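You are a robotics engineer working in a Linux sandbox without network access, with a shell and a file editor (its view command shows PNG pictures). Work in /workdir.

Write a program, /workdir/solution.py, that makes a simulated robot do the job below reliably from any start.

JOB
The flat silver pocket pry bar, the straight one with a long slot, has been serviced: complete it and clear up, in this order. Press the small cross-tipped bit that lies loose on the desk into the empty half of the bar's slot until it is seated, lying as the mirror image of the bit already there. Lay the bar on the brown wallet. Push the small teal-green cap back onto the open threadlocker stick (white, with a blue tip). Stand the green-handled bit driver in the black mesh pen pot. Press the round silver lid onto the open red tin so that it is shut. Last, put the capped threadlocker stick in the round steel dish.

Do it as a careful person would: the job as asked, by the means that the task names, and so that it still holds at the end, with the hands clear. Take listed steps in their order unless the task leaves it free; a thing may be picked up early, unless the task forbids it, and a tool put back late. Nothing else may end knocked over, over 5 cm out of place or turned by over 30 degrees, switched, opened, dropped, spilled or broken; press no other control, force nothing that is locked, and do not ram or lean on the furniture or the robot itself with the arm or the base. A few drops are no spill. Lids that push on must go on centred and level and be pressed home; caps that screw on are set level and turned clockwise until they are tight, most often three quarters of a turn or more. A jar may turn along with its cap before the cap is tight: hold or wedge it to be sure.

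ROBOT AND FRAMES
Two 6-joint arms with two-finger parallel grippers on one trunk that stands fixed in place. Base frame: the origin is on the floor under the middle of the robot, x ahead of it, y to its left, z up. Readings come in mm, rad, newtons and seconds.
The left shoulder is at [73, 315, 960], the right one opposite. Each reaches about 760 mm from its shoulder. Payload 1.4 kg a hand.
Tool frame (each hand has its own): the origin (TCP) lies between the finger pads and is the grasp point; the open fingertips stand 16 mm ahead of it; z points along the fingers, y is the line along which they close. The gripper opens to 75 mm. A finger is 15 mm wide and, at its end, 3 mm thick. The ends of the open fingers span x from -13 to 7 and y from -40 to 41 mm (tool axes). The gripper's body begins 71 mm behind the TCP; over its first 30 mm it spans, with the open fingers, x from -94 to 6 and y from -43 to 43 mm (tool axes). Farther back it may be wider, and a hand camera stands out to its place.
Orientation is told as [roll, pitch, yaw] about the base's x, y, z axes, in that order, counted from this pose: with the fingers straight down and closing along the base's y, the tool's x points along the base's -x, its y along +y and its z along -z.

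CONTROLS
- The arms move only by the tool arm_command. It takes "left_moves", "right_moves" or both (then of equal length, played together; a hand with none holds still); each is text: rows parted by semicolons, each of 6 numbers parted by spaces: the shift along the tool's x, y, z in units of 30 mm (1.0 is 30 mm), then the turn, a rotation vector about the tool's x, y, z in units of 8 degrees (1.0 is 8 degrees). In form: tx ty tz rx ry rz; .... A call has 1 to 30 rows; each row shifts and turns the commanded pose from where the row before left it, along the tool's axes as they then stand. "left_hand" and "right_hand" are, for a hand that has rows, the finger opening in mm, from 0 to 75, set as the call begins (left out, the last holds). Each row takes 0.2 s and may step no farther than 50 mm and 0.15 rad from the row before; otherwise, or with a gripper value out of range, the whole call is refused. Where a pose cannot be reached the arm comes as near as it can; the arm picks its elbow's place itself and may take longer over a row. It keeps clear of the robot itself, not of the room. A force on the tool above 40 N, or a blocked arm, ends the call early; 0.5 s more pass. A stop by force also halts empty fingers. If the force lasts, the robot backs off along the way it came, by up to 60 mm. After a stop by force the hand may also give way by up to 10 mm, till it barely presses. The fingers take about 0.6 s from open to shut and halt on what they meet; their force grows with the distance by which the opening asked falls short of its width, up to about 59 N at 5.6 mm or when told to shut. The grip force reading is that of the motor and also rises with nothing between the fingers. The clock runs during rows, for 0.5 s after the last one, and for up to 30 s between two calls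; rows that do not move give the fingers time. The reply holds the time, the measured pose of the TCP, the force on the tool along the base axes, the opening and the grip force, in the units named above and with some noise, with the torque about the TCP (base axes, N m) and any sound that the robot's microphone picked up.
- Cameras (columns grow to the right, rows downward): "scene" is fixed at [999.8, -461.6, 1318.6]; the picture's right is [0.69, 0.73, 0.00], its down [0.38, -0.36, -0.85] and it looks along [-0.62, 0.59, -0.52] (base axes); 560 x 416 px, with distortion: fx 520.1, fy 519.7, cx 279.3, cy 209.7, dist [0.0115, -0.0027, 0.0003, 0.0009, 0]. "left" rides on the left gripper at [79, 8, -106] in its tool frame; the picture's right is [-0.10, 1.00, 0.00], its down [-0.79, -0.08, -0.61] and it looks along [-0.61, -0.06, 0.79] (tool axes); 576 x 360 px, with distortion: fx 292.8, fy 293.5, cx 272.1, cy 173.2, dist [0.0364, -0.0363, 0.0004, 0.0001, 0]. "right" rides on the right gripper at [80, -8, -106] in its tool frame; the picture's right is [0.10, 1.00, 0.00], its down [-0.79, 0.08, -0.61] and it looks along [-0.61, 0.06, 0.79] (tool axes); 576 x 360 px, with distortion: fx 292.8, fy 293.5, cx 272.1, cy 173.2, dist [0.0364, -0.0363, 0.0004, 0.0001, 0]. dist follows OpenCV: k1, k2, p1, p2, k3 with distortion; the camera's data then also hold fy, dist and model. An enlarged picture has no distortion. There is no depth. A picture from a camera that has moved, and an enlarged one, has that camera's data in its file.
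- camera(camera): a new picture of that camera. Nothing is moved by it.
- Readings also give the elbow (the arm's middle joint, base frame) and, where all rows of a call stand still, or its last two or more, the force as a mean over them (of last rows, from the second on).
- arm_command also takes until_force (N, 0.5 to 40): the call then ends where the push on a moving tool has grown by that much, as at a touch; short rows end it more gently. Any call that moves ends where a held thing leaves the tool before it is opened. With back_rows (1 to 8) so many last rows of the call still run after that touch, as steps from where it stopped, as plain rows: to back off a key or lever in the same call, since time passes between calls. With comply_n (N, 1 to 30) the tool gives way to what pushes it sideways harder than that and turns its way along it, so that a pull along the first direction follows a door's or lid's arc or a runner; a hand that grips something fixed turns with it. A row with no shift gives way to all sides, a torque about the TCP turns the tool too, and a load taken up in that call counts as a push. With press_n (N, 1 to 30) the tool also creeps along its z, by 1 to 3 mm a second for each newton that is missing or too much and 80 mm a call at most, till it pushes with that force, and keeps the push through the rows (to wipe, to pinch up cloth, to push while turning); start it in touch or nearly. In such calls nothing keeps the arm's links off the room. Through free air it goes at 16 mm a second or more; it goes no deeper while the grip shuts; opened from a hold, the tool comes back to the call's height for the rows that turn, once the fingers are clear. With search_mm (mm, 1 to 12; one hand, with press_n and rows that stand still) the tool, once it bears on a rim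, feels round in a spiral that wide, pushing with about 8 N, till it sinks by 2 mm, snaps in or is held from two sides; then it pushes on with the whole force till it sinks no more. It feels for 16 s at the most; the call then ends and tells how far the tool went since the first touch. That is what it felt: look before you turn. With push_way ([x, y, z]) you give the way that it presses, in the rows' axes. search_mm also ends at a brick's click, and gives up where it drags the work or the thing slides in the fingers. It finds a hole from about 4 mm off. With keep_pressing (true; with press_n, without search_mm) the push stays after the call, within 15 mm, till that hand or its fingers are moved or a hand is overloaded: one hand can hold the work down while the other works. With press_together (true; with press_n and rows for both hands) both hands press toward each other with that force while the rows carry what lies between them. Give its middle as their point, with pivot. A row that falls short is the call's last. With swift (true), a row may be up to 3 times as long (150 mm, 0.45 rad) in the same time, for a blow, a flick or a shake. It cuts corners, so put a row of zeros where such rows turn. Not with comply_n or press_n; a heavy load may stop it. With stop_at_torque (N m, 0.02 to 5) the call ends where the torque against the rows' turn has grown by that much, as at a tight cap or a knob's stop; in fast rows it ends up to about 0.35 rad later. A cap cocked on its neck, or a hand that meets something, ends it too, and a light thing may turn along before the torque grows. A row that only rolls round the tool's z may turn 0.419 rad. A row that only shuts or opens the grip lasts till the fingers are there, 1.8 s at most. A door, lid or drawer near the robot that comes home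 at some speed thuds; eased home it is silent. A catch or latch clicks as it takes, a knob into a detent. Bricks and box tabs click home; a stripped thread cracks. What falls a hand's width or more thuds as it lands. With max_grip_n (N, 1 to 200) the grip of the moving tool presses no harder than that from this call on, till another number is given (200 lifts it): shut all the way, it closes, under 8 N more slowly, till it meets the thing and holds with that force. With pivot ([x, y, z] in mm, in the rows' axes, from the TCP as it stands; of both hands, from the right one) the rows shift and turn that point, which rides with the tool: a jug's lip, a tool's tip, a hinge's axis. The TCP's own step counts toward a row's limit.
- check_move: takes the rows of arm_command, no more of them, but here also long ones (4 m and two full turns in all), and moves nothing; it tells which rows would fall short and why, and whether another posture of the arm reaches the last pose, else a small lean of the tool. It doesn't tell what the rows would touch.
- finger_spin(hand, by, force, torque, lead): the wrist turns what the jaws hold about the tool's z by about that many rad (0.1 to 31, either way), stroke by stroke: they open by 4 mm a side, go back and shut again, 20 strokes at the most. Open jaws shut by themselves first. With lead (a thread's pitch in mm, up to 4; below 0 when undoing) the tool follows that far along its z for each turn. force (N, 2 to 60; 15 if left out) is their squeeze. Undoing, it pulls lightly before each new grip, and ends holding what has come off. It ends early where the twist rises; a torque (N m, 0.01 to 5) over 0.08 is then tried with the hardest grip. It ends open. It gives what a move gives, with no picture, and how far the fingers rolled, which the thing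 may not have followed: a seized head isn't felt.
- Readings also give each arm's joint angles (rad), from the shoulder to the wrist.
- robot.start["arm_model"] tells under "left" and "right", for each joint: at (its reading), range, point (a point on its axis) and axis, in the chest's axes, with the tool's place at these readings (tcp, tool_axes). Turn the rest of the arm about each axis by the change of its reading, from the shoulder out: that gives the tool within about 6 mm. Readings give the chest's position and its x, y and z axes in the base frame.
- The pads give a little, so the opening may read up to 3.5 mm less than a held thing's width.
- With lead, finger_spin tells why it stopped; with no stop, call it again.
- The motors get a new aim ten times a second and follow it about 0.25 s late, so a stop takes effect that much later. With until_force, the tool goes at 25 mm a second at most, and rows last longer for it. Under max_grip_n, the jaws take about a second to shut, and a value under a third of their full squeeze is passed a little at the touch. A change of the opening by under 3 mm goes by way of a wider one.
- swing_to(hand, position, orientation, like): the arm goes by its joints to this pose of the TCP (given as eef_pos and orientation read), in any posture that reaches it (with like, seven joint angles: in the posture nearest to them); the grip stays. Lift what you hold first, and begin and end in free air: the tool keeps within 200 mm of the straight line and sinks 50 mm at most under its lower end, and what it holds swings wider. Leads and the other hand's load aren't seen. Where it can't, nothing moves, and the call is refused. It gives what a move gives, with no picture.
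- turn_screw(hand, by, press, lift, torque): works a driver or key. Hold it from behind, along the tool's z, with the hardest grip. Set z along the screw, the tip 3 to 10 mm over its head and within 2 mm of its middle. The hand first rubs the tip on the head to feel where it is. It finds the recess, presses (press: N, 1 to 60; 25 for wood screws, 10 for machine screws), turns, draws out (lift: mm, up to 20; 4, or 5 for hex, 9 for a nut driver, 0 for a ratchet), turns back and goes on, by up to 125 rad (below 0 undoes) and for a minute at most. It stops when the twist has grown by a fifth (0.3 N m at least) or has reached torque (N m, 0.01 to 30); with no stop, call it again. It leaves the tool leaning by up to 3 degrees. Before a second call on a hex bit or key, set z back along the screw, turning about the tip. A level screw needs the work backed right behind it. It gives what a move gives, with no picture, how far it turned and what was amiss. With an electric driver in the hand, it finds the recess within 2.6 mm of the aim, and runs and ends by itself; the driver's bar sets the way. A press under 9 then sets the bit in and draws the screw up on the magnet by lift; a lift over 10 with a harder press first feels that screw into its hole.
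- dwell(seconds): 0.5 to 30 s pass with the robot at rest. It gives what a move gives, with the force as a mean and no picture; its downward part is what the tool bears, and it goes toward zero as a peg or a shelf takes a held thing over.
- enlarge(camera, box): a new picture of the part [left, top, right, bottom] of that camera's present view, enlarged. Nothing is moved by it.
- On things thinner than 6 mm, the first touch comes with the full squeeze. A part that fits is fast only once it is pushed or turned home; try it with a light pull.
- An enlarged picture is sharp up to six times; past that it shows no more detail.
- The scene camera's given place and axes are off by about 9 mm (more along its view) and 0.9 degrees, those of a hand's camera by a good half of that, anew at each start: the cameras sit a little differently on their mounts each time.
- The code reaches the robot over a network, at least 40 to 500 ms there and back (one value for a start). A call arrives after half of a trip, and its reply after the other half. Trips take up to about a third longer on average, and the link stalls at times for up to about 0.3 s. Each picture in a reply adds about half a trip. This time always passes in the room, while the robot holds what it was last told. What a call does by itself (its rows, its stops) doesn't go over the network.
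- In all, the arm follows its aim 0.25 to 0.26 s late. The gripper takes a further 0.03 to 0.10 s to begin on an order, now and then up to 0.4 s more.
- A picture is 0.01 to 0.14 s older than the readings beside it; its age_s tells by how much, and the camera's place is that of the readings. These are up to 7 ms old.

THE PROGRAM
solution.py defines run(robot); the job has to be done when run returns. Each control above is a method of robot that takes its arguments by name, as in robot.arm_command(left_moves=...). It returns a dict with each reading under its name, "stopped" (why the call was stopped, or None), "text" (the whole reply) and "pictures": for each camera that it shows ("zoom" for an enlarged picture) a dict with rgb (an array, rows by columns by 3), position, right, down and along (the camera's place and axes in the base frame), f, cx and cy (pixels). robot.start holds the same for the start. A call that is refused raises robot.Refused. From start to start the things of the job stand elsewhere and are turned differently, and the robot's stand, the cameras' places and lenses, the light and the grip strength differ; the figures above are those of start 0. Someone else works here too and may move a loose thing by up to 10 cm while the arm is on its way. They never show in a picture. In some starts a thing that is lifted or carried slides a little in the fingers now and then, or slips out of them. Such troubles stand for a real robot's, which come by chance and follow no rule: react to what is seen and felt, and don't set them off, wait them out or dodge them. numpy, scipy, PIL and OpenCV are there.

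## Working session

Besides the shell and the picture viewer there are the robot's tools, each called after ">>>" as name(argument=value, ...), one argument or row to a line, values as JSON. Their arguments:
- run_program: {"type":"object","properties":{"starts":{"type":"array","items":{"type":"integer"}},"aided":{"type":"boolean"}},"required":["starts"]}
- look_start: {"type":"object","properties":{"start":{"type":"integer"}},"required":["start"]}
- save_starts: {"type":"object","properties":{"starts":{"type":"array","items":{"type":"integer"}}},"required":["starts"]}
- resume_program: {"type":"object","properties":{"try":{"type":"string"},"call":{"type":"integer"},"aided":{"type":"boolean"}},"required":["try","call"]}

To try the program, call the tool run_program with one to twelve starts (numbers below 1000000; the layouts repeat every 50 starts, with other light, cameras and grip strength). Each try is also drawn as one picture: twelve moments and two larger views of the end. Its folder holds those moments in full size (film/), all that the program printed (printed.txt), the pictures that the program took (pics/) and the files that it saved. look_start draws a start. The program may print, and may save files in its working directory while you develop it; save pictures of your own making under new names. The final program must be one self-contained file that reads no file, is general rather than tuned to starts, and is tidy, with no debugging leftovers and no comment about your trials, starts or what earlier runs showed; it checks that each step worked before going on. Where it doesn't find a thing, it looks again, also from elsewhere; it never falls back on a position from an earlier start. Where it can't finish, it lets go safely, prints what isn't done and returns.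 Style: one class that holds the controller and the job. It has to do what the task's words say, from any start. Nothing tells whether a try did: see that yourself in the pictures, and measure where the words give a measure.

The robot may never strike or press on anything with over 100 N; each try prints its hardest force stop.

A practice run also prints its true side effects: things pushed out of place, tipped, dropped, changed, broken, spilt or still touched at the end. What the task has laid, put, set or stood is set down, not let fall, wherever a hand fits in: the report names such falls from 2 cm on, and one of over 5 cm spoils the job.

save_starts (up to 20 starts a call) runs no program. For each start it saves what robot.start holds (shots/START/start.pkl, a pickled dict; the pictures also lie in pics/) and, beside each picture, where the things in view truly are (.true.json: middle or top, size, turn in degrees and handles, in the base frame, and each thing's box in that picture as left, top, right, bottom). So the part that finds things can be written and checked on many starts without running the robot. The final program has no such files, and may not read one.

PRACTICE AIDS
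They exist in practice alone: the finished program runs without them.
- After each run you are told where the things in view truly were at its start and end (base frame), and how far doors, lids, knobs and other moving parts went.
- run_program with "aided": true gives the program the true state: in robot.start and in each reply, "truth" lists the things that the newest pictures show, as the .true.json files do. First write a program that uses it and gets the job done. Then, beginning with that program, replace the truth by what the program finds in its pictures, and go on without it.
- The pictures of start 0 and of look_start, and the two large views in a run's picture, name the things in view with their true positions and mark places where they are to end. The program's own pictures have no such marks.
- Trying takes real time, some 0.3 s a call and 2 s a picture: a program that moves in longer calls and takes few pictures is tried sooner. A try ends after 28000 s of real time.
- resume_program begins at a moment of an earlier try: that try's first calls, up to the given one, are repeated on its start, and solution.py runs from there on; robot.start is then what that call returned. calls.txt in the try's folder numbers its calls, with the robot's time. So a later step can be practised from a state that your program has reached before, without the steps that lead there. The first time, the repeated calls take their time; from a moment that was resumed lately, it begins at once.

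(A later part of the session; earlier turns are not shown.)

```bash
cd /workdir; cat dev/src/40_see.py dev/src/45_find.py dev/src/50_move.py
```

```text
    # ------------------------------------------------------------ fitting outlines

    def as_view(self, hand, camera, picture):
        """A picture without distortion, with the posture of the working hand at the time."""
        view, image = self.lens_of(picture), picture["rgb"]
        if "dist" in picture:
            lens, plain = (np.array([[view.f, 0, picture["cx"]], [0, fy, picture["cy"]], [0, 0, 1]])
                           for fy in (picture["fy"], view.f))
            maps = cv2.initUndistortRectifyMap(lens, np.array(picture["dist"], float), None, plain,
                                               image.shape[1::-1], cv2.CV_32FC1)
            image = cv2.remap(image, *maps, cv2.INTER_CUBIC, borderMode=cv2.BORDER_REPLICATE)
        view.hand, view.camera, view.width, view.joints = hand, camera, self.width(hand), self.joints(hand)
        if camera == hand:
            view.joints = self.solve(hand, self.camera_pose(picture) @ inverse(self.arm[hand].mount))[0]
        view.rgb, view.tones, view.fields = image, np.sqrt(image.astype(np.float32) + 4), {}
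        view.cues, free = cues(view.tones), np.pad(np.ones(view.size[::-1] - 2, np.uint8), 1)
        load = [carry(self.in_parent(name), SHAPES[name].points) for name in self.held(hand)]
        for part in [PALM, *finger(-1, view.width), *finger(1, view.width), *load]:
            pixels = project(view, carry(inverse(self.eye(view)) @ self.tool(hand, view.joints), part))
            cv2.fillConvexPoly(free, cv2.convexHull(np.int32(pixels)), 0)
        view.free = ramp(cv2.distanceTransform(free, cv2.DIST_L2, 3), 6, 12)
        return view

    def shape_of(self, name, view):
        if name == "fingers":
            return shape([finger(side, view.width)[0] for side in (-1, 1)])
        return SHAPES[name]

    def blockers(self, name, view, state):
        """The bodies that may stand in front of a thing, each with its pose and a margin."""
        tool = self.tool(view.hand, view.joints, state)
        parts = [part for side in (-1, 1) for part in finger(side, view.width)[name == "fingers":]]
        bodies = [(solid(part), tool, 0.1 if name in self.holder else 1.0) for part in parts + [PALM]]
        for other in set(self.anchor) - {name, HOMES.get(name)}:
            bodies += [(body, self.pose(other, state, view), 1.0) for body in SHAPES[other].solids]
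        return bodies

    def outline(self, name, view, state, pose=None):
        """Points on the edges of a thing that the view should show, and the edges' directions."""
        form, eye = self.shape_of(name, view), self.eye(view, state)
        pose = self.pose(name, state, view) if pose is None else pose
        seen = inverse(eye) @ pose
        lines = list(form.lines)
        for body in form.solids if form.silhouette else ():
            hull = cv2.convexHull(project(view, carry(seen, body.points)).astype(np.float32),
                                  returnPoints=False)[:, 0]
            lines.append((body.points[np.r_[hull, hull[0]]], 0))
        ways = [np.r_[0, np.cumsum(norm(np.diff(project(view, carry(seen, line)), axis=0)))]
                for line, _ in lines]
        spacing = np.clip(sum(way[-1] for way in ways) / 220, 2.0, 9.0)
        points, directions = [], []
        for (line, half), way in zip(lines, ways):
            marks = np.arange(spacing / 2, way[-1], spacing)
            spots = np.transpose([np.interp(marks, way, values) for values in line.T])
            facing = half * np.sum(spots[:, :2] * (inverse(seen)[:2, 3] - spots[:, :2]), 1) >= 0
            points.append(spots[facing])
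            directions.append(np.diff(line, axis=0)[np.searchsorted(way, marks[facing]) - 1])
        points, directions = np.vstack(points), np.vstack(directions)
        pixels = project(view, carry(seen, points))
        shown = np.all((pixels > 4) & (pixels < view.size - 5), 1) & (carry(seen, points)[:, 2] > 30)
        bodies = [(body, pose, -0.3) for body in form.solids if not form.hollow]
        for body, where, margin in bodies + self.blockers(name, view, state):
            back = inverse(where)
            shown[shown] = ~hidden_by(body, (back @ eye)[:3, 3], carry(back @ pose, points[shown]), margin)
        return points[shown], directions[shown] / norm(directions[shown])[:, None], shown.mean()

    @staticmethod
    def traced(view, seen, points, directions):
        """Pixels and normals of an outline."""
        pixels = project(view, carry(seen, points))
        along = project(view, carry(seen, points + 0.05 * directions)) - pixels
        return pixels, along[:, ::-1] * [-1, 1] / np.maximum(norm(along), 1e-9)[:, None]

    @staticmethod
    def slide_outline(view, pixels, normals, motions, reach, shrink):
        """Shift an outline, and turn and stretch it by its likely motions, onto the edges."""
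        if shrink not in view.fields:
            small = cv2.resize(view.tones, None, fx=1 / shrink, fy=1 / shrink, interpolation=cv2.INTER_AREA)
            view.fields[shrink] = edge_field(small)
        reach, pad = int(np.ceil(reach / shrink)), int(np.ceil(reach / shrink)) + 1
        field = np.pad(view.fields[shrink].transpose(2, 0, 1), ((0, 0), (pad, pad), (pad, pad)))
        windows = sliding_window_view(field, (2 * reach + 1,) * 2, (1, 2))
        bends, sizes, _ = np.linalg.svd((motions - motions.mean(0)).reshape(-1, 6), full_matrices=False)
        bends = (bends * sizes).T[:2].reshape(2, -1, 2)
        counts = np.minimum(1.3 * norm(bends).max(1) / shrink, [14, 4]).astype(int)
        wanted, best = doubled(normals).T.astype(np.float32).ravel() / len(pixels), (-np.inf, pixels)
        for amounts in zip(*combinations(*(np.arange(-n, n + 1) * 2.5 / (n + 0.5) for n in counts))):
            bent = pixels + np.tensordot(amounts, bends, 1)
            column, row = np.clip(np.round((bent + 0.5) / shrink + 0.5), 0, np.array(windows.shape[2:0:-1]) - 1).T
            scores = wanted @ windows[:, row.astype(int), column.astype(int)].reshape(len(wanted), -1)
            score = scores.max() - 0.003 * np.dot(amounts, amounts)
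            if score > best[0]:
                best = score, bent + shrink * (np.array(divmod(scores.argmax(), 2 * reach + 1))[::-1] - reach)
        return best

    @staticmethod
    def nearest_edges(view, pixels, normals, reach):
        """How far along its normal the edge lies from each pixel, and how clear it is (0 to 1)."""
        offsets = np.arange(-10, 10.01, 0.25)
        across = pixels[:, None] + offsets[:, None] * normals[:, None]
        along = normals[:, None, ::-1] * [-1, 1] * min(view.f / 500, 2.0)
        profile = sum(sample(view.tones, across + k * along) for k in range(-2, 3)) / 5
        profile = cv2.GaussianBlur(profile, (15, 1), 2.5)
        slope = norm(np.gradient(profile, axis=1)) * 4
        peaks = (slope >= np.roll(slope, 1, 1)) & (slope > np.roll(slope, -1, 1))
        clear = slope ** 2 / (slope ** 2 + (2 * np.median(slope) + 0.03) ** 2)
        best = (peaks * np.sqrt(slope) * clear * np.exp(-0.5 * (offsets / reach) ** 2)).argmax(1)
        return offsets[best], clear[np.arange(len(best)), best]

    def seen_pose(self, name, view, state):
        """A thing's pose in the camera's frame, and how it changes with the state."""
        return self.linearise(lambda states: nudged(
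            inverse(self.eye(view, states)) @ self.pose(name, states, view), states[:, self.part["glance"]]), state)

    def glance(self, name, view):
        """Make room in the filter for the error of one more fit, which is largest in depth."""
        self.visit(view.hand, view.joints)
        ray, grain = (inverse(self.eye(view)) @ self.pose(name, None, view))[:3, 3], self.shape_of(name, view).grain
        cover = np.diag(np.r_[np.full(3, 0.5 * grain), np.full(3, 0.7 * DEG)] ** 2)
        cover[:3, :3] += np.outer(ray, ray) * 0.005 ** 2
        self.reset("glance", cover)

    def weigh(self, state, slopes, rows, misses, weights):
        """The filter's answer to misses in a picture, which were measured at this state."""
        facts, spread = rows.T @ (weights[:, None] * rows), slopes @ self.cover @ slopes.T
        gain = self.cover @ slopes.T @ np.linalg.inv(np.eye(6) + facts @ spread)
        step = gain @ (rows.T @ (weights * misses) + facts @ slopes @ (state - self.state))
        cover, moved = self.cover - gain @ facts @ slopes @ self.cover, slopes @ step
        return SimpleNamespace(state=self.state + step, cover=(cover + cover.T) / 2, anchor=dict(self.anchor),
                               surprise=moved @ np.linalg.solve(spread, moved))

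    def pin(self, name, view, point, pixel, error):
        """Fit one point of a thing to a pixel, which may be off by this error (mm)."""
        self.glance(name, view)
        state = self.state
        for _ in range(3):
            seen, slopes = self.seen_pose(name, view, state)
            spot = carry(seen, point)
            fit = self.weigh(state, slopes, pixel_motion(view, spot, seen[:3, 3])[0], pixel - project(view, spot)[0],
                             np.full(2, (spot[0, 2] / view.f / error) ** 2))
            state = fit.state
        return fit

    def match(self, name, view, reach=1.5):
        """Fit a thing's outline to a view, within reach (mm) of where it may be.

        Gives the filter's state as this would leave it, how well the outline lies on edges,
        and the surprise at the result; None if too little of the thing is in view.
        """
        self.glance(name, view)
        state = self.state
        seen, slopes = self.seen_pose(name, view, state)
        points, directions, share = self.outline(name, view, state)
        if len(points) < 12 or share < 0.12:
            return None
        depth = carry(seen, points)[:, 2].mean()
        pixels, normals = self.traced(view, seen, points, directions)
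        motions = pixel_motion(view, carry(seen, points), seen[:3, 3]) @ np.linalg.cholesky(
            slopes @ self.cover @ slopes.T)
        reach = min(reach * view.f / depth + 2.5 * norm(motions.mean(0)).max(), 30 * view.f / depth)
        shrink = max(round(self.shape_of(name, view).grain * view.f / depth), int(reach / 45) + 1)
        score, goal = self.slide_outline(view, pixels, normals, motions, reach, shrink)
        for search in (0, 0, 3.5, 2.5, 2.0, 1.5):
            if search in (3.5, 2.0):
                points, directions, share = self.outline(name, view, state)
                if len(points) < 12:
                    return None
            pixels, normals = self.traced(view, seen, points, directions)
            rows = pixel_motion(view, carry(seen, points), seen[:3, 3])
            trust = 24 / max(len(points), 24) / (0.4 ** 2 + (0.12 * view.f / depth) ** 2)
            if search:
                misses, clear = self.nearest_edges(view, pixels, normals, search)
                rows, left = np.einsum("nk,nkj->nj", normals, rows), misses
                for _ in range(3):
                    fit = self.weigh(state, slopes, rows, misses, trust * clear / (1 + (2 * left / search) ** 2) ** 2)
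                    left = misses - rows @ slopes @ (fit.state - state)
            else:
                fit = self.weigh(state, slopes, rows.reshape(-1, 6), (goal - pixels).ravel(),
                                 np.full(goal.size, trust / 4))
            state = fit.state
            seen, slopes = self.seen_pose(name, view, state)
        fit.score, fit.share, fit.held = score, share, name in self.holder
        fit.quality = np.mean(clear * (abs(left) < 0.7 + 0.1 * view.f / depth))
        return fit

    # ------------------------------------------------------------ searching

    def chart(self, views, cue, height):
        """One cue of all these views, laid out on the level plane at this height over the desk."""
        total, weights = 0, 0.2
        for view in views:
            back = inverse(self.eye(view))
            plane = np.c_[back[:3, :2] * CELL, carry(back, np.r_[CORNER, DESK + height])[0]]
            warp = np.vstack([view.f * plane[:2] + np.outer(view.centre, plane[2]), plane[2]])

            def laid(image):
                return cv2.warpPerspective(image, warp, CELLS, flags=cv2.INTER_LINEAR | cv2.WARP_INVERSE_MAP)

            layer = edge_field(laid(view.tones[..., 1]), 1.5) if cue == "edge" else laid(view.cues[cue])
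            depth = np.add.outer(np.float32(plane[2, 1] * np.arange(CELLS[1]) + plane[2, 2]),
                                 np.float32(plane[2, 0] * np.arange(CELLS[0])))
            weight = laid(view.free) * ramp(depth, 800, 350) * (depth > 0)
            total, weights = total + weight * np.array(cv2.split(layer)), weights + weight
        return (total / weights) ** (2 if cue == "busy" else 1)

    def sightings(self, name, views):
        """Poses at which a thing may rest on the desk, each with its score, the likeliest first."""
        marks = (MARKS | LATER_MARKS)[name]
        charts = [self.chart(views, cue, corners[0, 2]) for cue, corners in marks]
        yaws = np.arange(0, *TURNS.get(name, [1])) * DEG
        scores = np.zeros((len(yaws), *CELLS[::-1]), np.float32)
        for score, yaw in zip(scores, yaws):
            for chart, (cue, corners) in zip(charts, marks):
                answer = sum(map(correlate, chart, cv2.split(stencil(cue, corners, yaw))))
                score += np.minimum(answer, 0.8) / len(charts)
        reach = np.minimum(*(norm(PLACES - arm.points[0, :2]) for arm in self.arm.values()))
        best = scores.max(0) * (reach < 830)
        while best.max() > 0.2:
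            cell = np.unravel_index(best.argmax(), best.shape)
            pose = frame([*PLACES[cell], DESK], spin(yaws[scores[:, *cell].argmax()] * Z))
            if self.clearance(pose[None], np.zeros((1, 3)), [name, "desk"])[0] > 6:
                yield best[cell], pose
            best[norm(PLACES - PLACES[cell]) < SHAPES[name].half[0] + 8] = 0

    def calibrate(self, views):
        """Learn the arms' errors from how the coloured things shift from view to view.

        One kind of landmark may be mistaken, so each in turn is left to the last.
        """
        marks = []
        for name in LANDMARKS:
            for view in views:
                score, pose = next(self.sightings(name, [view]), (0, None))
                if score > 0.35 and self.outline(name, view, self.state, pose)[2] > 0.5:
                    point = MARKS[name][0][1][0] * Z
                    pixel = project(view, carry(inverse(self.eye(view)) @ pose, point))[0]
                    marks.append((score, name, view, pose, point, pixel))
        start, best = self.belief(), (-1, None)
        for last in LANDMARKS:
            self.accept(start)
            support = 0
            for _, name, view, pose, point, pixel in sorted(marks, key=lambda mark: (mark[1] == last, -mark[0])):
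                if name not in self.anchor:
                    self.believe(name, pose, LOST)
                fit = self.pin(name, view, point, pixel, LANDMARKS[name])
                if fit.surprise < 14:
                    self.accept(fit)
                    support += 14 - fit.surprise
            best = max(best, (support, self.belief()), key=FIRST)
        self.accept(best[1])
        self.anchor.clear()
    # ------------------------------------------------------------ moving

    def call(self, control, **arguments):
        reply = getattr(self.robot, control)(**arguments)
        self.readings.update(reply)
        self.snapped |= any(word in str(reply.get("heard")) for word in ("snap", "click"))
        return reply

    def play(self, hand, path, **options):
        """Command these joint angles one after the other, in rows that are short enough."""
        arm, rows = self.arm[hand], []
        arm.parked = False
        for goal in np.clip(path + arm.bias, *(arm.limits + [0.01, -0.01]).T):
            start = self.solve(hand, arm.aim)[0]
            way = change_from(arm.aim, self.forward(hand, goal))
            count = int(max(norm(way[:3]) / 42, norm(way[3:]) / 0.13)) + 1
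            for pose in self.forward(hand, np.linspace(start, goal, count + 1)[1:]):
                step = change_from(np.eye(4), inverse(arm.aim) @ pose) / ROW_UNITS
                rows.append(" ".join(f"{value:.5f}" for value in step))
                arm.aim = pose
        for first in range(0, len(rows), 30):
            moves = {hand + "_moves": ";".join(rows[first:first + 30])}
            try:
                stopped = self.call("arm_command", **moves, **options)["stopped"]
            except self.robot.Refused as refusal:
                stopped = refusal
            if stopped:
                self.halt(hand)
                raise Setback(f"the {hand} arm was stopped: {stopped}")

    def sent(self, hand):
        """The joint angles that were last asked for."""
        return self.solve(hand, self.arm[hand].aim)[0] - self.arm[hand].bias

    def lean_on(self, hand, change):
        """Joints are drawn aside by their load; every command leads them by a bias against it."""
        self.arm[hand].bias = np.clip(self.arm[hand].bias + change, -2 * DEG, 2 * DEG)

    def halt(self, hand):
        """After a call that ended early, both arms are commanded to where they are."""
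        for either, arm in self.arm.items():
            arm.aim = self.read_pose(either)
        with suppress(self.robot.Refused):
            self.call("swing_to", hand=hand, position=list(self.readings[hand + "_eef_pos"]),
                      orientation=list(self.readings[hand + "_orientation"]),
                      like=list(self.readings[hand + "_joint angles"]))

    def follow(self, hand, route, pace):
        """Go along a route of joint angles, easing in and out, and lead the joints' friction."""
        route = np.vstack([self.joints(hand), route])
        poses = self.forward(hand, route)
        legs = change_from(poses[:-1], poses[1:])
        lengths = [norm(legs[:, :3]), 300 * norm(legs[:, 3:]), 350 * abs(np.diff(route[:, 2]))]
        way = np.r_[0, np.cumsum(np.max(lengths, 0) + 1e-6)]
        count = int(way[-1] / pace) + 3
        marks = np.cumsum(np.minimum(np.minimum(np.arange(1, count + 1), np.arange(count, 0, -1)), 2.5))
        path = np.transpose([np.interp(marks / marks[-1] * way[-1], way, angles) for angles in route.T])
        lead, path = np.zeros(6), np.vstack([route[0], path])
        for row, step in zip(path[1:], np.diff(path, axis=0)):
            lead = np.clip(lead + 4 * step, -SLIDING, SLIDING)
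            row += lead
        swaying = path[-1, 2] < STRETCHED and way[-1] > 60
        self.play(hand, [*path[1:], *[path[-1]] * (9 if swaying else 1)])
        short = route[-1] - self.joints(hand)
        if abs(short).max() > 6 * DEG:
            self.halt(hand)
            raise Setback(f"the {hand} arm did not get where it was sent")
        self.lean_on(hand, 0.7 * (short - np.clip(short, -SLIDING * 0.8, SLIDING * 0.8)))

    def slide(self, hand, pose, pace=12):
        """Move the tool in a straight line."""
        start = self.tool(hand)
        poses = nudged(start, np.linspace(0, 1, 7)[1:, None] * change_from(start, pose))
        self.follow(hand, self.joints_for(hand, poses)[0], pace)

    def travel(self, hand, pose):
        """Move the tool by its joints, lifted as far as needed to pass over everything."""
        start, goal = self.joints(hand), self.joints_for(hand, pose)[0]
        best = -np.inf, None
        for lift in np.arange(0, 41, 5) * DEG:
            ends = [np.r_[q[0], max(q[1] - lift, self.arm[hand].limits[1, 0] + 0.05), q[2:]]
                    for q in (start, goal)]
            route = np.vstack([np.linspace(start, ends[0], 5)[1:], np.linspace(*ends, 25)[1:],
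                               np.linspace(ends[1], goal, 5)[1:]])
            poses = self.tool(hand, route)
            gaps = self.clearance(poses, self.body(hand))
            away = np.minimum(*(norm(poses[:, :3, 3] - end[:3, 3]) for end in (self.tool(hand), pose)))
            spare = np.min(gaps - np.minimum(0.3 * away, 25))
            best = max(best, (min(spare, 0), route), key=FIRST)
            if spare >= 0:
                break
        self.follow(hand, best[1], 30 if self.held(hand) else 38)

    def correction(self, hand, pose, within):
        """The step of as few joints as possible toward a pose, and how far off the tool is.

        Joints stick and then jump, so each one that moves adds an error of its own.
        """
        joints = self.joints(hand)
        slopes = self.jacobian(hand, joints, carry(pose, FINGERTIP)[0]) / within[:, None]
        miss = slopes @ (self.joints_for(hand, pose)[0] - joints)
        best = np.inf, None
        for used in np.transpose(combinations(*[[False, True]] * 6))[1:]:
            step = np.zeros(6)
            step[used] = np.linalg.lstsq(slopes[:, used], miss, rcond=1e-3)[0]
            expected = np.sum((miss - slopes @ step) ** 2) + np.sum((slopes * JUMP * used) ** 2)
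            best = min(best, (expected, step), key=FIRST)
        return best[1], norm(miss)

    def settle(self, hand, pose, across, height=1.5):
        """Jog the joints until the fingertips are within these distances of a pose."""
        arm, within = self.arm[hand], np.r_[across, across, height, np.full(3, 2.5 * DEG)]
        if self.correction(hand, pose, within)[1] < 1:
            return False
        if norm(change_from(self.tool(hand), pose)[:3]) > 6:
            self.slide(hand, pose, 8)
        for _ in range(6):
            step, miss = self.correction(hand, pose, within)
            if miss < 1:
                break
            before, sense = self.joints(hand), np.sign(step)
            goal, way = before + step, ((step > 0).astype(int), range(6))
            jog = goal + sense * arm.jog[way]
            self.play(hand, [jog, goal + sense * SLIDING * np.clip(abs(step) / STICKING, 0, 1), goal, goal])
            short = np.clip(goal - self.joints(hand), -0.5 * DEG, 0.5 * DEG)
            arm.jog[way] = np.clip(arm.jog[way] + 0.25 * short * sense, SLIDING / 2, 2 * STICKING)
            self.lean_on(hand, short * np.where(sense, 0.25, 1.2))
        return True

    def sunk(self, hand, pose):
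        """How far the fingertips are below those of a pose."""
        return (carry(pose, FINGERTIP) - carry(self.tool(hand), FINGERTIP))[0, 2]

    def relax(self, hand):
        """Take the load off the arm: command it to where it is."""
        self.play(hand, np.linspace(self.sent(hand), self.joints(hand), 4)[1:])

    def descend(self, hand, pose, beyond):
        """Come straight down through a pose, by this much at most; whether something stopped it."""
        if self.sunk(hand, pose) < -6:
            self.slide(hand, raised(pose, 1), 5)
        while (sunk := self.sunk(hand, pose)) < beyond - 1:
            goal = raised(pose, -min(sunk + 4, beyond + 1))
            step = self.correction(hand, goal, np.r_[1, 1, 0.5, np.full(3, 2 * DEG)])[0]
            goal, sense = self.joints(hand) + step, np.sign(step)
            self.play(hand, [goal - step / 2 + sense * STICKING, goal + sense * SLIDING, goal + sense * SLIDING])
            if self.snapped or self.sunk(hand, pose) < sunk + 0.7:
                return True
        return False

    def press(self, hand, pose, newtons):
        """Push straight down on what the hand touches, harder and harder, until it snaps home."""
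        for force in np.arange(4, newtons + 1, 4):
            sunk = self.sunk(hand, pose)
            if self.snapped or sunk > 4 + force / 4:
                break
            goal = self.joints_for(hand, raised(pose, -sunk - 1))[0]
            give = -self.jacobian(hand, goal, carry(pose, FINGERTIP)[0])[2] / STIFFNESS
            self.play(hand, np.linspace(self.sent(hand), goal + give * force, 3)[[1, 2, 2]])
        self.relax(hand)

    def grip(self, hand, width, **options):
        self.arm[hand].opening = width
        self.play(hand, [self.sent(hand)], **{hand + "_hand": float(width)}, **options)

    # ------------------------------------------------------------ planning

    def held(self, hand):
        return [name for name, holder in self.holder.items() if holder == hand]

    def body(self, hand):
        """Points on the hand and on what it holds."""
        return np.vstack([hand_points(self.width(hand))]
                         + [carry(self.in_parent(name), hull_points(SHAPES[name])) for name in self.held(hand)])

    def clearance(self, poses, points, ignore=()):
        """The least distance from points that ride with each pose to the desk and what rests there."""
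        spots = carry(poses, points)
        gap = np.full(len(poses), 99.0) if "desk" in ignore else spots[..., 2].min(1) - DESK
        for name in set(self.anchor) - set(self.holder) - set(ignore):
            form = SHAPES[name]
            local = carry(inverse(self.pose(name)), spots)
            outside = abs(local - form.middle) - form.half
            beside = norm(np.maximum(outside[..., :2], 0)) + np.minimum(outside[..., :2].max(-1), 0)
            if form.radius:
                beside = norm(local[..., :2]) - form.radius
            if name in WALLS:
                beside = np.maximum(beside, -beside - WALLS[name])
            distance = np.hypot(np.maximum(beside, 0), np.maximum(outside[..., 2], 0))
            gap = np.minimum(gap, (distance + np.minimum(np.maximum(beside, outside[..., 2]), 0)).min(1))
        return gap

    def rate(self, hand, poses, points, ignore=(), rise=15):
        """What it costs to come down to each pose: high near a limit or a thing, else about 0."""
        cost = np.full(len(poses), np.inf)
        room = self.solve(hand, poses @ inverse(self.tool(hand)) @ self.read_pose(hand))[1]
        near = np.flatnonzero(room > -0.15)
        if len(near):
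            room = np.minimum(*(self.joints_for(hand, raised(poses[near], z), 1)[1] for z in (0, rise)))
            near, room = near[room > 0.02], room[room > 0.02]
        if len(near):
            gap = np.minimum.reduce(
                [self.clearance(raised(poses[near], z), points, (*ignore, "desk")) for z in (0, rise / 2)]
                + [self.clearance(poses[near], HOUSING)])
            cost[near] = np.where(gap > 2, (0.11 / room) ** 2 + 12 / np.maximum(gap, 2), np.inf)
        return cost
```

```bash
cd /workdir; cat dev/src/60_look.py dev/src/80_job.py dev/devjob.py
```

```text
    # ------------------------------------------------------------ looking

    def picture(self, hand, name=None, camera=None, whole=False):
        """A view, as a rule from the hand's own camera: all of it, or enlarged on a thing."""
        camera = camera or hand
        if name is None:
            return self.as_view(hand, camera, self.call("camera", camera=camera)["pictures"][camera])
        lens = self.lens[camera]
        here = SimpleNamespace(hand=hand, camera=camera, joints=self.joints(hand), width=self.width(hand))
        seen, slopes = self.seen_pose(name, here, self.state)
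        form = self.shape_of(name, here)
        points = carry(seen, form.points if whole else form.focus)
        margin = 6 + 2 * np.sqrt(np.trace((slopes @ self.cover @ slopes.T)[:2, :2]))
        pixels = np.vstack([project(lens, points + [side, side, 0]) for side in (-margin, margin)])
        low, high = np.clip([pixels.min(0), pixels.max(0)], 0, lens.size)
        size = lens.size * np.clip(((high - low) / lens.size).max(), 1 / 6, 1)
        low = np.clip((low + high - size) / 2, 0, lens.size - size)
        box = [round(value) for value in np.r_[low, low + size]]
        return self.as_view(hand, camera, self.call("enlarge", camera=camera, box=box)["pictures"]["zoom"])

    @staticmethod
    def merit(fit, share=0.0):
        """How good a fit is; 0 if it does not convince, or covers less than this share of the outline."""
        if fit and fit.share > share and fit.score > 0.42 - 0.12 * fit.held and fit.quality > 0.3 and fit.surprise < 30:
            return fit.score + fit.quality
        return 0

    def track(self, name, view):
        """Fit a thing to a view, and take the result if it convinces."""
        fit = self.match(name, view)
        if self.merit(fit, 0.45):
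            self.accept(fit)
        return self.merit(fit, 0.45) > 0

    def measure(self, hand, name, camera=None):
        """Measure a thing in an enlarged picture; if it fits badly, it may have shifted."""
        view, before = self.picture(hand, name, camera), self.belief()
        fit = self.match(name, view)
        if self.merit(fit) < 1.35:
            self.doubt(name, 3 * SLID if name in self.holder else SHIFTED)
            shifted = self.match(name, view)
            if self.merit(shifted) > max(self.merit(fit) + 0.1, SHAPES[name].sure):
                fit = shifted
        self.accept(fit if self.merit(fit) else before)
        return self.merit(fit) > 0

    def look(self, hand, name, camera=None):
        """Measure a thing that has to be about where it is believed to be."""
        if not self.measure(hand, name, camera):
            if name not in self.holder:
                self.forget(name)
            raise Setback(f"the {name} is not where it was")

    def lift(self, hand):
        """Raise a hand by its shoulder until it is above all that may stand on the desk."""
        route = self.joints(hand) - np.outer(np.arange(0, 0.5, 0.02), np.eye(6)[1])
        route = route[route[:, 1] > self.arm[hand].limits[1, 0]]
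        low = np.sum(carry(self.tool(hand, route), self.body(hand))[..., 2].min(1) < HIGH)
        if low:
            self.follow(hand, route[:low + 1][-1:], 25)

    def park(self, hand):
        """Lift a hand and swing it out to its own side."""
        arm = self.arm[hand]
        if not arm.parked:
            swing = arm.at[0] + arm.axes[0, 2] * (0.6 * arm.side - heading(arm.tool[:3, 3] - arm.points[0]))
            self.lift(hand)
            self.travel(hand, self.tool(hand, np.r_[swing, arm.at[1] - 0.2, arm.at[2:]]))
            arm.parked = True

    def use(self, hand):
        self.park(HANDS[hand == "left"])

    def overlook(self, place, aside=0.0):
        """Bring the better placed camera to look down on a place, past what its hand holds."""
        best = np.inf, None, None
        for hand, arm in self.arm.items():
            target = np.r_[place[:2], DESK]
            gazes = np.array([[-0.45, 0.38, 0.81], [-0.45, -0.38, 0.81]] if self.held(hand) else [[-0.37, 0, 0.93]])
            yaw, tilt, far, gaze = combinations(np.arange(-90, 91, 15) * DEG, np.arange(-20, 51, 5) * DEG,
                                                [1, 1.15, 1.3, 1.5], range(len(gazes)))
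            axes = pointing(heading(target - arm.points[0]) + yaw, tilt)[:, :3, :3]
            camera = target - 290 * far[:, None] * (axes @ gazes[gaze, :, None])[..., 0]
            poses = frame(camera - axes @ arm.mount[:3, 3], axes)
            cost = self.rate(hand, poses, self.body(hand), rise=0) + abs(yaw - aside) + 2 * abs(tilt) + 2 * far
            cost += norm(target - arm.points[0]) / 400 + 0.2 * arm.parked
            cost[carry(poses, self.body(hand))[..., 2].min(1) < HIGH] = np.inf
            best = min(best, (cost.min(), hand, poses[cost.argmin()]), key=FIRST)
        _, hand, pose = best
        if hand is None:
            raise Setback("a place on the desk is out of sight")
        self.use(hand)
        self.lift(hand)
        self.travel(hand, pose)
        return hand

    def survey(self, swing=0.0):
        """Pictures of the whole desk, from the hands that are empty."""
        views = []
        for hand in (hand for hand in HANDS if not self.held(hand)):
            self.use(hand)
            self.lift(hand)
            for posture in SURVEY[hand]:
                self.follow(hand, [posture + swing * np.eye(6)[0]], 38)
                if self.width(hand) > 70:
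                    self.track("fingers", self.picture(hand, "fingers"))
                if self.width(hand) > 1:
                    self.grip(hand, 0)
                views.append(self.picture(hand))
        return views

    def confirm(self, name, pose):
        """Check a sighting from close by, if in doubt from other sides too, and which way round it lies."""
        for aside in (0.0, 0.9, -0.9):
            hand = self.overlook(pose[:3, 3], aside)
            self.believe(name, pose)
            view, fits = self.picture(hand, name, whole=True), []
            for turn in (0, np.pi) if name in ("bar", "bit", "driver") else (0,):
                self.believe(name, pose @ turned(Z, turn))
                fits.append(self.match(name, view))
            merit, fit = max(((self.merit(fit, 0.4), fit) for fit in fits), key=FIRST)
            if merit > SHAPES[name].sure:
                self.accept(fit)
                return True
            del self.anchor[name]
            if not merit:
                break
        return False

    def outlooks(self, name):
        """Ever wider sets of views in which to search for a thing."""
        if name in self.last_seen:
            yield [self.picture(self.overlook(self.last_seen[name], aside)) for aside in (-0.8, 0.8)]
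        for swing in (0.0, 0.25, -0.25):
            yield self.survey(swing)

    def search(self, name, outlooks):
        for views in outlooks:
            if any(self.confirm(name, pose) for _, pose in islice(self.sightings(name, views), 3)):
                return True
        return False

    def need(self, *names):
        for name in names:
            if name not in self.anchor and not self.search(name, self.outlooks(name)):
                raise Setback(f"the {name} is nowhere to be seen")

    def find_all(self):
        """Survey the desk. The bar, the bit and whatever is in doubt are checked from close by."""
        for hand in HANDS:
            self.lift(hand)
        views = self.survey()
        self.calibrate(views)
        for name in MARKS:
            for _, pose in islice(self.sightings(name, views), name not in ("bar", "bit")):
                self.believe(name, pose)
                if sum(self.track(name, view) for view in views) < 2:
                    self.forget(name)
        for name in MARKS:
            if name in self.anchor:
                self.doubt(name, SHIFTED / 2)
            else:
                self.search(name, [views])
    # ------------------------------------------------------------ the job

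    def seat_bit(self):
        self.join("bit")

    def lay_bar(self):
        hand, goal = self.bring("bar")
        self.set_down("bar", self.tool_for("bar", goal), 40)
        self.look(hand, "bar")
        self.look(hand, "wallet")
        if norm(self.offset("bar") - 18 * Z) > 25:
            raise Setback("the bar does not lie on the wallet")

    def cap_stick(self):
        self.join("cap")
        self.believe("capped stick", self.pose("stick"), LYING / 2)
        self.forget("stick")

    def stand_driver(self):
        """The hand's own camera loses sight of the pot, so the scene camera keeps an eye on it."""
        hand = self.hold("driver")
        self.look(self.overlook(self.pose("pot")[:3, 3]), "pot")
        watched = self.measure(hand, "pot", "scene")
        goal = self.hover("driver")
        if watched:
            self.look(hand, "pot", "scene")
            self.measure(hand, "driver", "scene")
        self.set_down("driver", self.tool_for("driver", goal), 50)
        self.check_inside(hand, "driver", "green")

    def shut_tin(self):
        self.join("lid")

    def put_stick(self):
        hand, goal = self.bring("capped stick")
        self.set_down("capped stick", self.tool_for("capped stick", goal), 55)
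        self.check_inside(hand, "capped stick", "teal")

    def check_inside(self, hand, name, colour):
        """A thing's colour has to show in its home, or else the thing must be nowhere outside."""
        home, shown = HOMES[name], 0
        self.forget(name)
        self.park(hand)
        if self.measure(hand, home, "scene"):
            view = self.picture(hand, camera="scene")
            room = carry(inverse(self.eye(view)) @ self.pose(home), lathe(*((SHAPES[home].radius, z) for z in (25, 110))))
            mask = cv2.fillConvexPoly(np.zeros_like(view.free), cv2.convexHull(np.int32(project(view, room))), 1)
            shown = np.sum(mask * view.cues[colour]) * (room[:, 2].mean() / view.f) ** 2
        if shown < 120 and self.search(name, islice(self.outlooks(name), 2)):
            raise Setback(f"the {name} is not in the {home}")

    def recover(self):
        """After a setback: notice what has slipped out, and get the hands out of the way."""
        for hand in HANDS:
            for name in self.held(hand):
                if not self.spans(hand, name):
                    self.forget(name)
            if not self.arm[hand].parked:
                self.lift(hand)

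    def attempt(self, step):
        self.snapped = False
        for _ in range(7):
            try:
                step()
                return True
            except Setback as setback:
                print(setback)
                with suppress(Setback):
                    self.recover()
        return False

    def work(self):
        steps = {"press the bit into the bar": self.seat_bit, "lay the bar on the wallet": self.lay_bar,
                 "cap the stick": self.cap_stick, "stand the driver in the pot": self.stand_driver,
                 "shut the tin": self.shut_tin, "put the stick in the dish": self.put_stick}
        self.find_all()
        for words, step in list(steps.items()):
            if not self.attempt(step):
                break
            del steps[words]
        for name in list(self.holder):
            with suppress(Setback):
                self.put_down(name, self.taken_at[name])
        for hand in HANDS:
            with suppress(Setback):
                self.park(hand)
        print("Not done: " + "; ".join(steps) if steps else "All done.")


def run(robot):
    Job(robot).work()
"""dev subclass: logging"""
import sys; sys.path.insert(0,'/workdir/dev')
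import importlib.util, pickle, traceback, time, os, shutil
import numpy as np, cv2
import glob
src=''.join(open(f).read() for f in sorted(glob.glob('/workdir/dev/src/*.py')))
open('job_used.py','w').write(src)
spec=importlib.util.spec_from_file_location('job',os.path.abspath('job_used.py')); job=importlib.util.module_from_spec(spec); sys.modules['job']=job; spec.loader.exec_module(job)
from job import *
np.set_printoptions(precision=2,suppress=True,linewidth=200)
NAMES={'bar':'pocket pry bar','bit':'cross bit','wallet':'wallet','cap':'threadlocker cap','stick':'threadlocker stick','driver':'magnetic bit handle','pot':'pen pot','tin':'lever-lid tin','lid':'tin lid','dish':'steel parts dish'}
class Dev(Job):
    def __init__(s,robot):
        s.log=[('start',{},dict(robot.start),None)]; s.out=open('out.txt','w',buffering=1); s.T={t['name']:t for t in robot.start.get('truth',[])}; s.n=0; s.last_view=None
        super().__init__(robot)
    def checkpoint(s,tag):
        d={k:v for k,v in s.__dict__.items() if k not in('robot','out','log')}; d['readings']={k:v for k,v in s.readings.items() if k!='pictures'}; d['calls']=len(s.log)-1
        pickle.dump(d,open('ck_%s.pkl'%tag,'wb'))
    def say(s,*a): print('%3d %5.0f'%(len(s.log)-1,s.readings['clock']),*a,file=s.out)
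    def call(s,control,**k):
        r=super().call(control,**k)
        for t in r.get('truth',[]): s.T[t['name']]=t
        s.log.append((control,k,r,{h:s.arm[h].aim.copy() for h in HANDS}))
        if r.get('stopped'): s.say('STOP',r['text'][:300])
        if r.get('heard'): s.say('SOUND',r['heard'])
        return r
    def true(s,n):
        t=s.T.get(NAMES[n]); return t and '[%d %d %d] %d %d'%(*t['centre'],t['yaw'],t['tilt'])
    def true_pose(s,n):
        t=s.T[NAMES[n]]; return frame([*t['centre'][:2],t['foot_top_z'][0]],spin(Z*(t['yaw']+(180 if n=='bit' else 0))*DEG))
    def match(s,name,view,*a,**k):
        f=super().match(name,view,*a,**k)
        if s.quiet and view.f<330: return f
        if f is None: s.say('match',name,'not in view'); return f
        msg='%s sc%.2f q%.2f sh%.2f su%.0f'%(name,f.score,f.quality,f.share,f.surprise)
        e=''
        if name!='fingers':
            P=s.pose(name,f.state,view); c=carry(P,SHAPES[name].middle if name!='bar' else np.array([0,0,3.5]))[0]
            if name=='lid': c=carry(P,np.array([0,0,3.5]))[0]
            e='est %s %.0f %.0f true %s'%(c.round(1),heading(P[:3,0])/DEG,np.arccos(min(1,P[2,2]))/DEG,s.true(name))
        s.say('match',view.camera[0],'f%.0f'%view.f,msg,e)
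        if not hasattr(view,'im'):
            view.im=(255*(view.rgb[:,:,::-1]/255)**.7).astype(np.uint8); view.k=len(s.log)-1; view.rows=0
        p,d,_=s.outline(name,view,f.state)
        if len(p):
            for a in project(view,carry(inverse(s.eye(view,f.state))@s.pose(name,f.state,view),p)): cv2.circle(view.im,(int(a[0]*16),int(a[1]*16)),10,(0,255,0) if view.rows%2==0 else (255,0,255),-1,cv2.LINE_AA,4)
        view.rows+=1; cv2.putText(view.im,msg,(3,14+14*view.rows),0,0.42,(0,255,255),1); os.makedirs('ov',exist_ok=True); cv2.imwrite('ov/%03d.jpg'%view.k,view.im)
        return f
    def settle(s,hand,pose,*a,**k):
        n=len(s.log); e0=change_from(s.tool(hand),pose); r=super().settle(hand,pose,*a,**k); e=change_from(s.tool(hand),pose)
        if r: s.say('settle',len(s.log)-n,'from',e0[:3].round(1),'to',e[:3].round(1),'b',(s.arm[hand].bias[1:4]/DEG).round(1))
        return r
    def play(s,hand,path,**k):
        super().play(hand,path,**k)
        if s.ref is not None: s.say('   ',(carry(s.tool(hand),FINGERTIP)-carry(s.ref,FINGERTIP))[0].round(1),'F',s.readings[hand+'_wrist_force'],*[(n,s.true(n)) for n in s.watch])
    ref=None; watch=[]
    def descend(s,hand,pose,*a):
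        s.ref=pose; r=super().descend(hand,pose,*a); s.ref=None; s.say('descend',r); return r
    def press(s,hand,pose,*a):
        s.ref=pose; r=super().press(hand,pose,*a); s.ref=None; s.say('press',r); return r
    def plan(s,name):
        t=time.time(); m,h,g,v=super().plan(name); s.say('PLAN',m,h,'tilt %.0f'%(np.arccos(min(1,-g[2,2]))/DEG),g[:3,3].round(),'%.1fs'%(time.time()-t),'' if v is None else ('VIA',v[:2,3].round(),round(heading(v[:3,0])/DEG))); return m,h,g,v
    def rake(s,name):
        s.say('RAKE',name,s.true(name)); super().rake(name); s.say('raked',s.true(name))
    def outlooks(s,name):
        s.say('SEARCH',name,sys._getframe(1).f_locals.get('shown','')); return super().outlooks(name)
    def take(s,name,hand):
        s.say('TAKE',name,'width',s.width(hand),(inverse(s.tool(hand))@s.pose(name))[:3,3].round(1)); super().take(name,hand)
    def release(s,name,*a):
        h=s.holder[name]; s.say('RELEASE',name,(inverse(s.pose(HOMES[name]))@s.pose(name))[:3,3].round(1) if HOMES[name] in s.anchor else ''); super().release(name,*a)
    def recover(s):
        s.say('SETBACK',repr(sys.exc_info()[1])); super().recover()
    def attempt(s,step):
        s.say('STEP',step.__name__); s.checkpoint(step.__name__); r=super().attempt(step); s.save(); return r
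    def find_all(s):
        s.quiet=True; super().find_all(); s.quiet=False; s.say('found',list(s.anchor))
    quiet=False
    def save(s):
        pickle.dump(s.log,open('log.pkl','wb'))
        pickle.dump({k:getattr(s,k) for k in('state','cover','anchor','holder')},open('state.pkl','wb'))
def runner(fn,cls=Dev):
    def run(robot):
        d=cls(robot)
        try: fn(d)
        except Exception as e:
            d.say(traceback.format_exc()); print('FAILED',repr(e)[:150])
        finally: d.save()
    return run
NAMES['capped stick']='threadlocker stick'

def resumer(folder,tag,fn):
    """continue from a checkpoint of an earlier try (resume_program at its 'calls')"""
    def run(robot):
        d=Dev.__new__(Dev); d.__dict__.update(pickle.load(open(f'/workdir/runs/{folder}/ck_{tag}.pkl','rb')))
        d.robot=robot; d.out=open('out.txt','w',buffering=1); d.log=[None]*(d.calls+1)
        try: fn(d)
        except Exception as e:
            d.say(traceback.format_exc()); print('FAILED',repr(e)[:150])
        finally: d.save()
    return run
```

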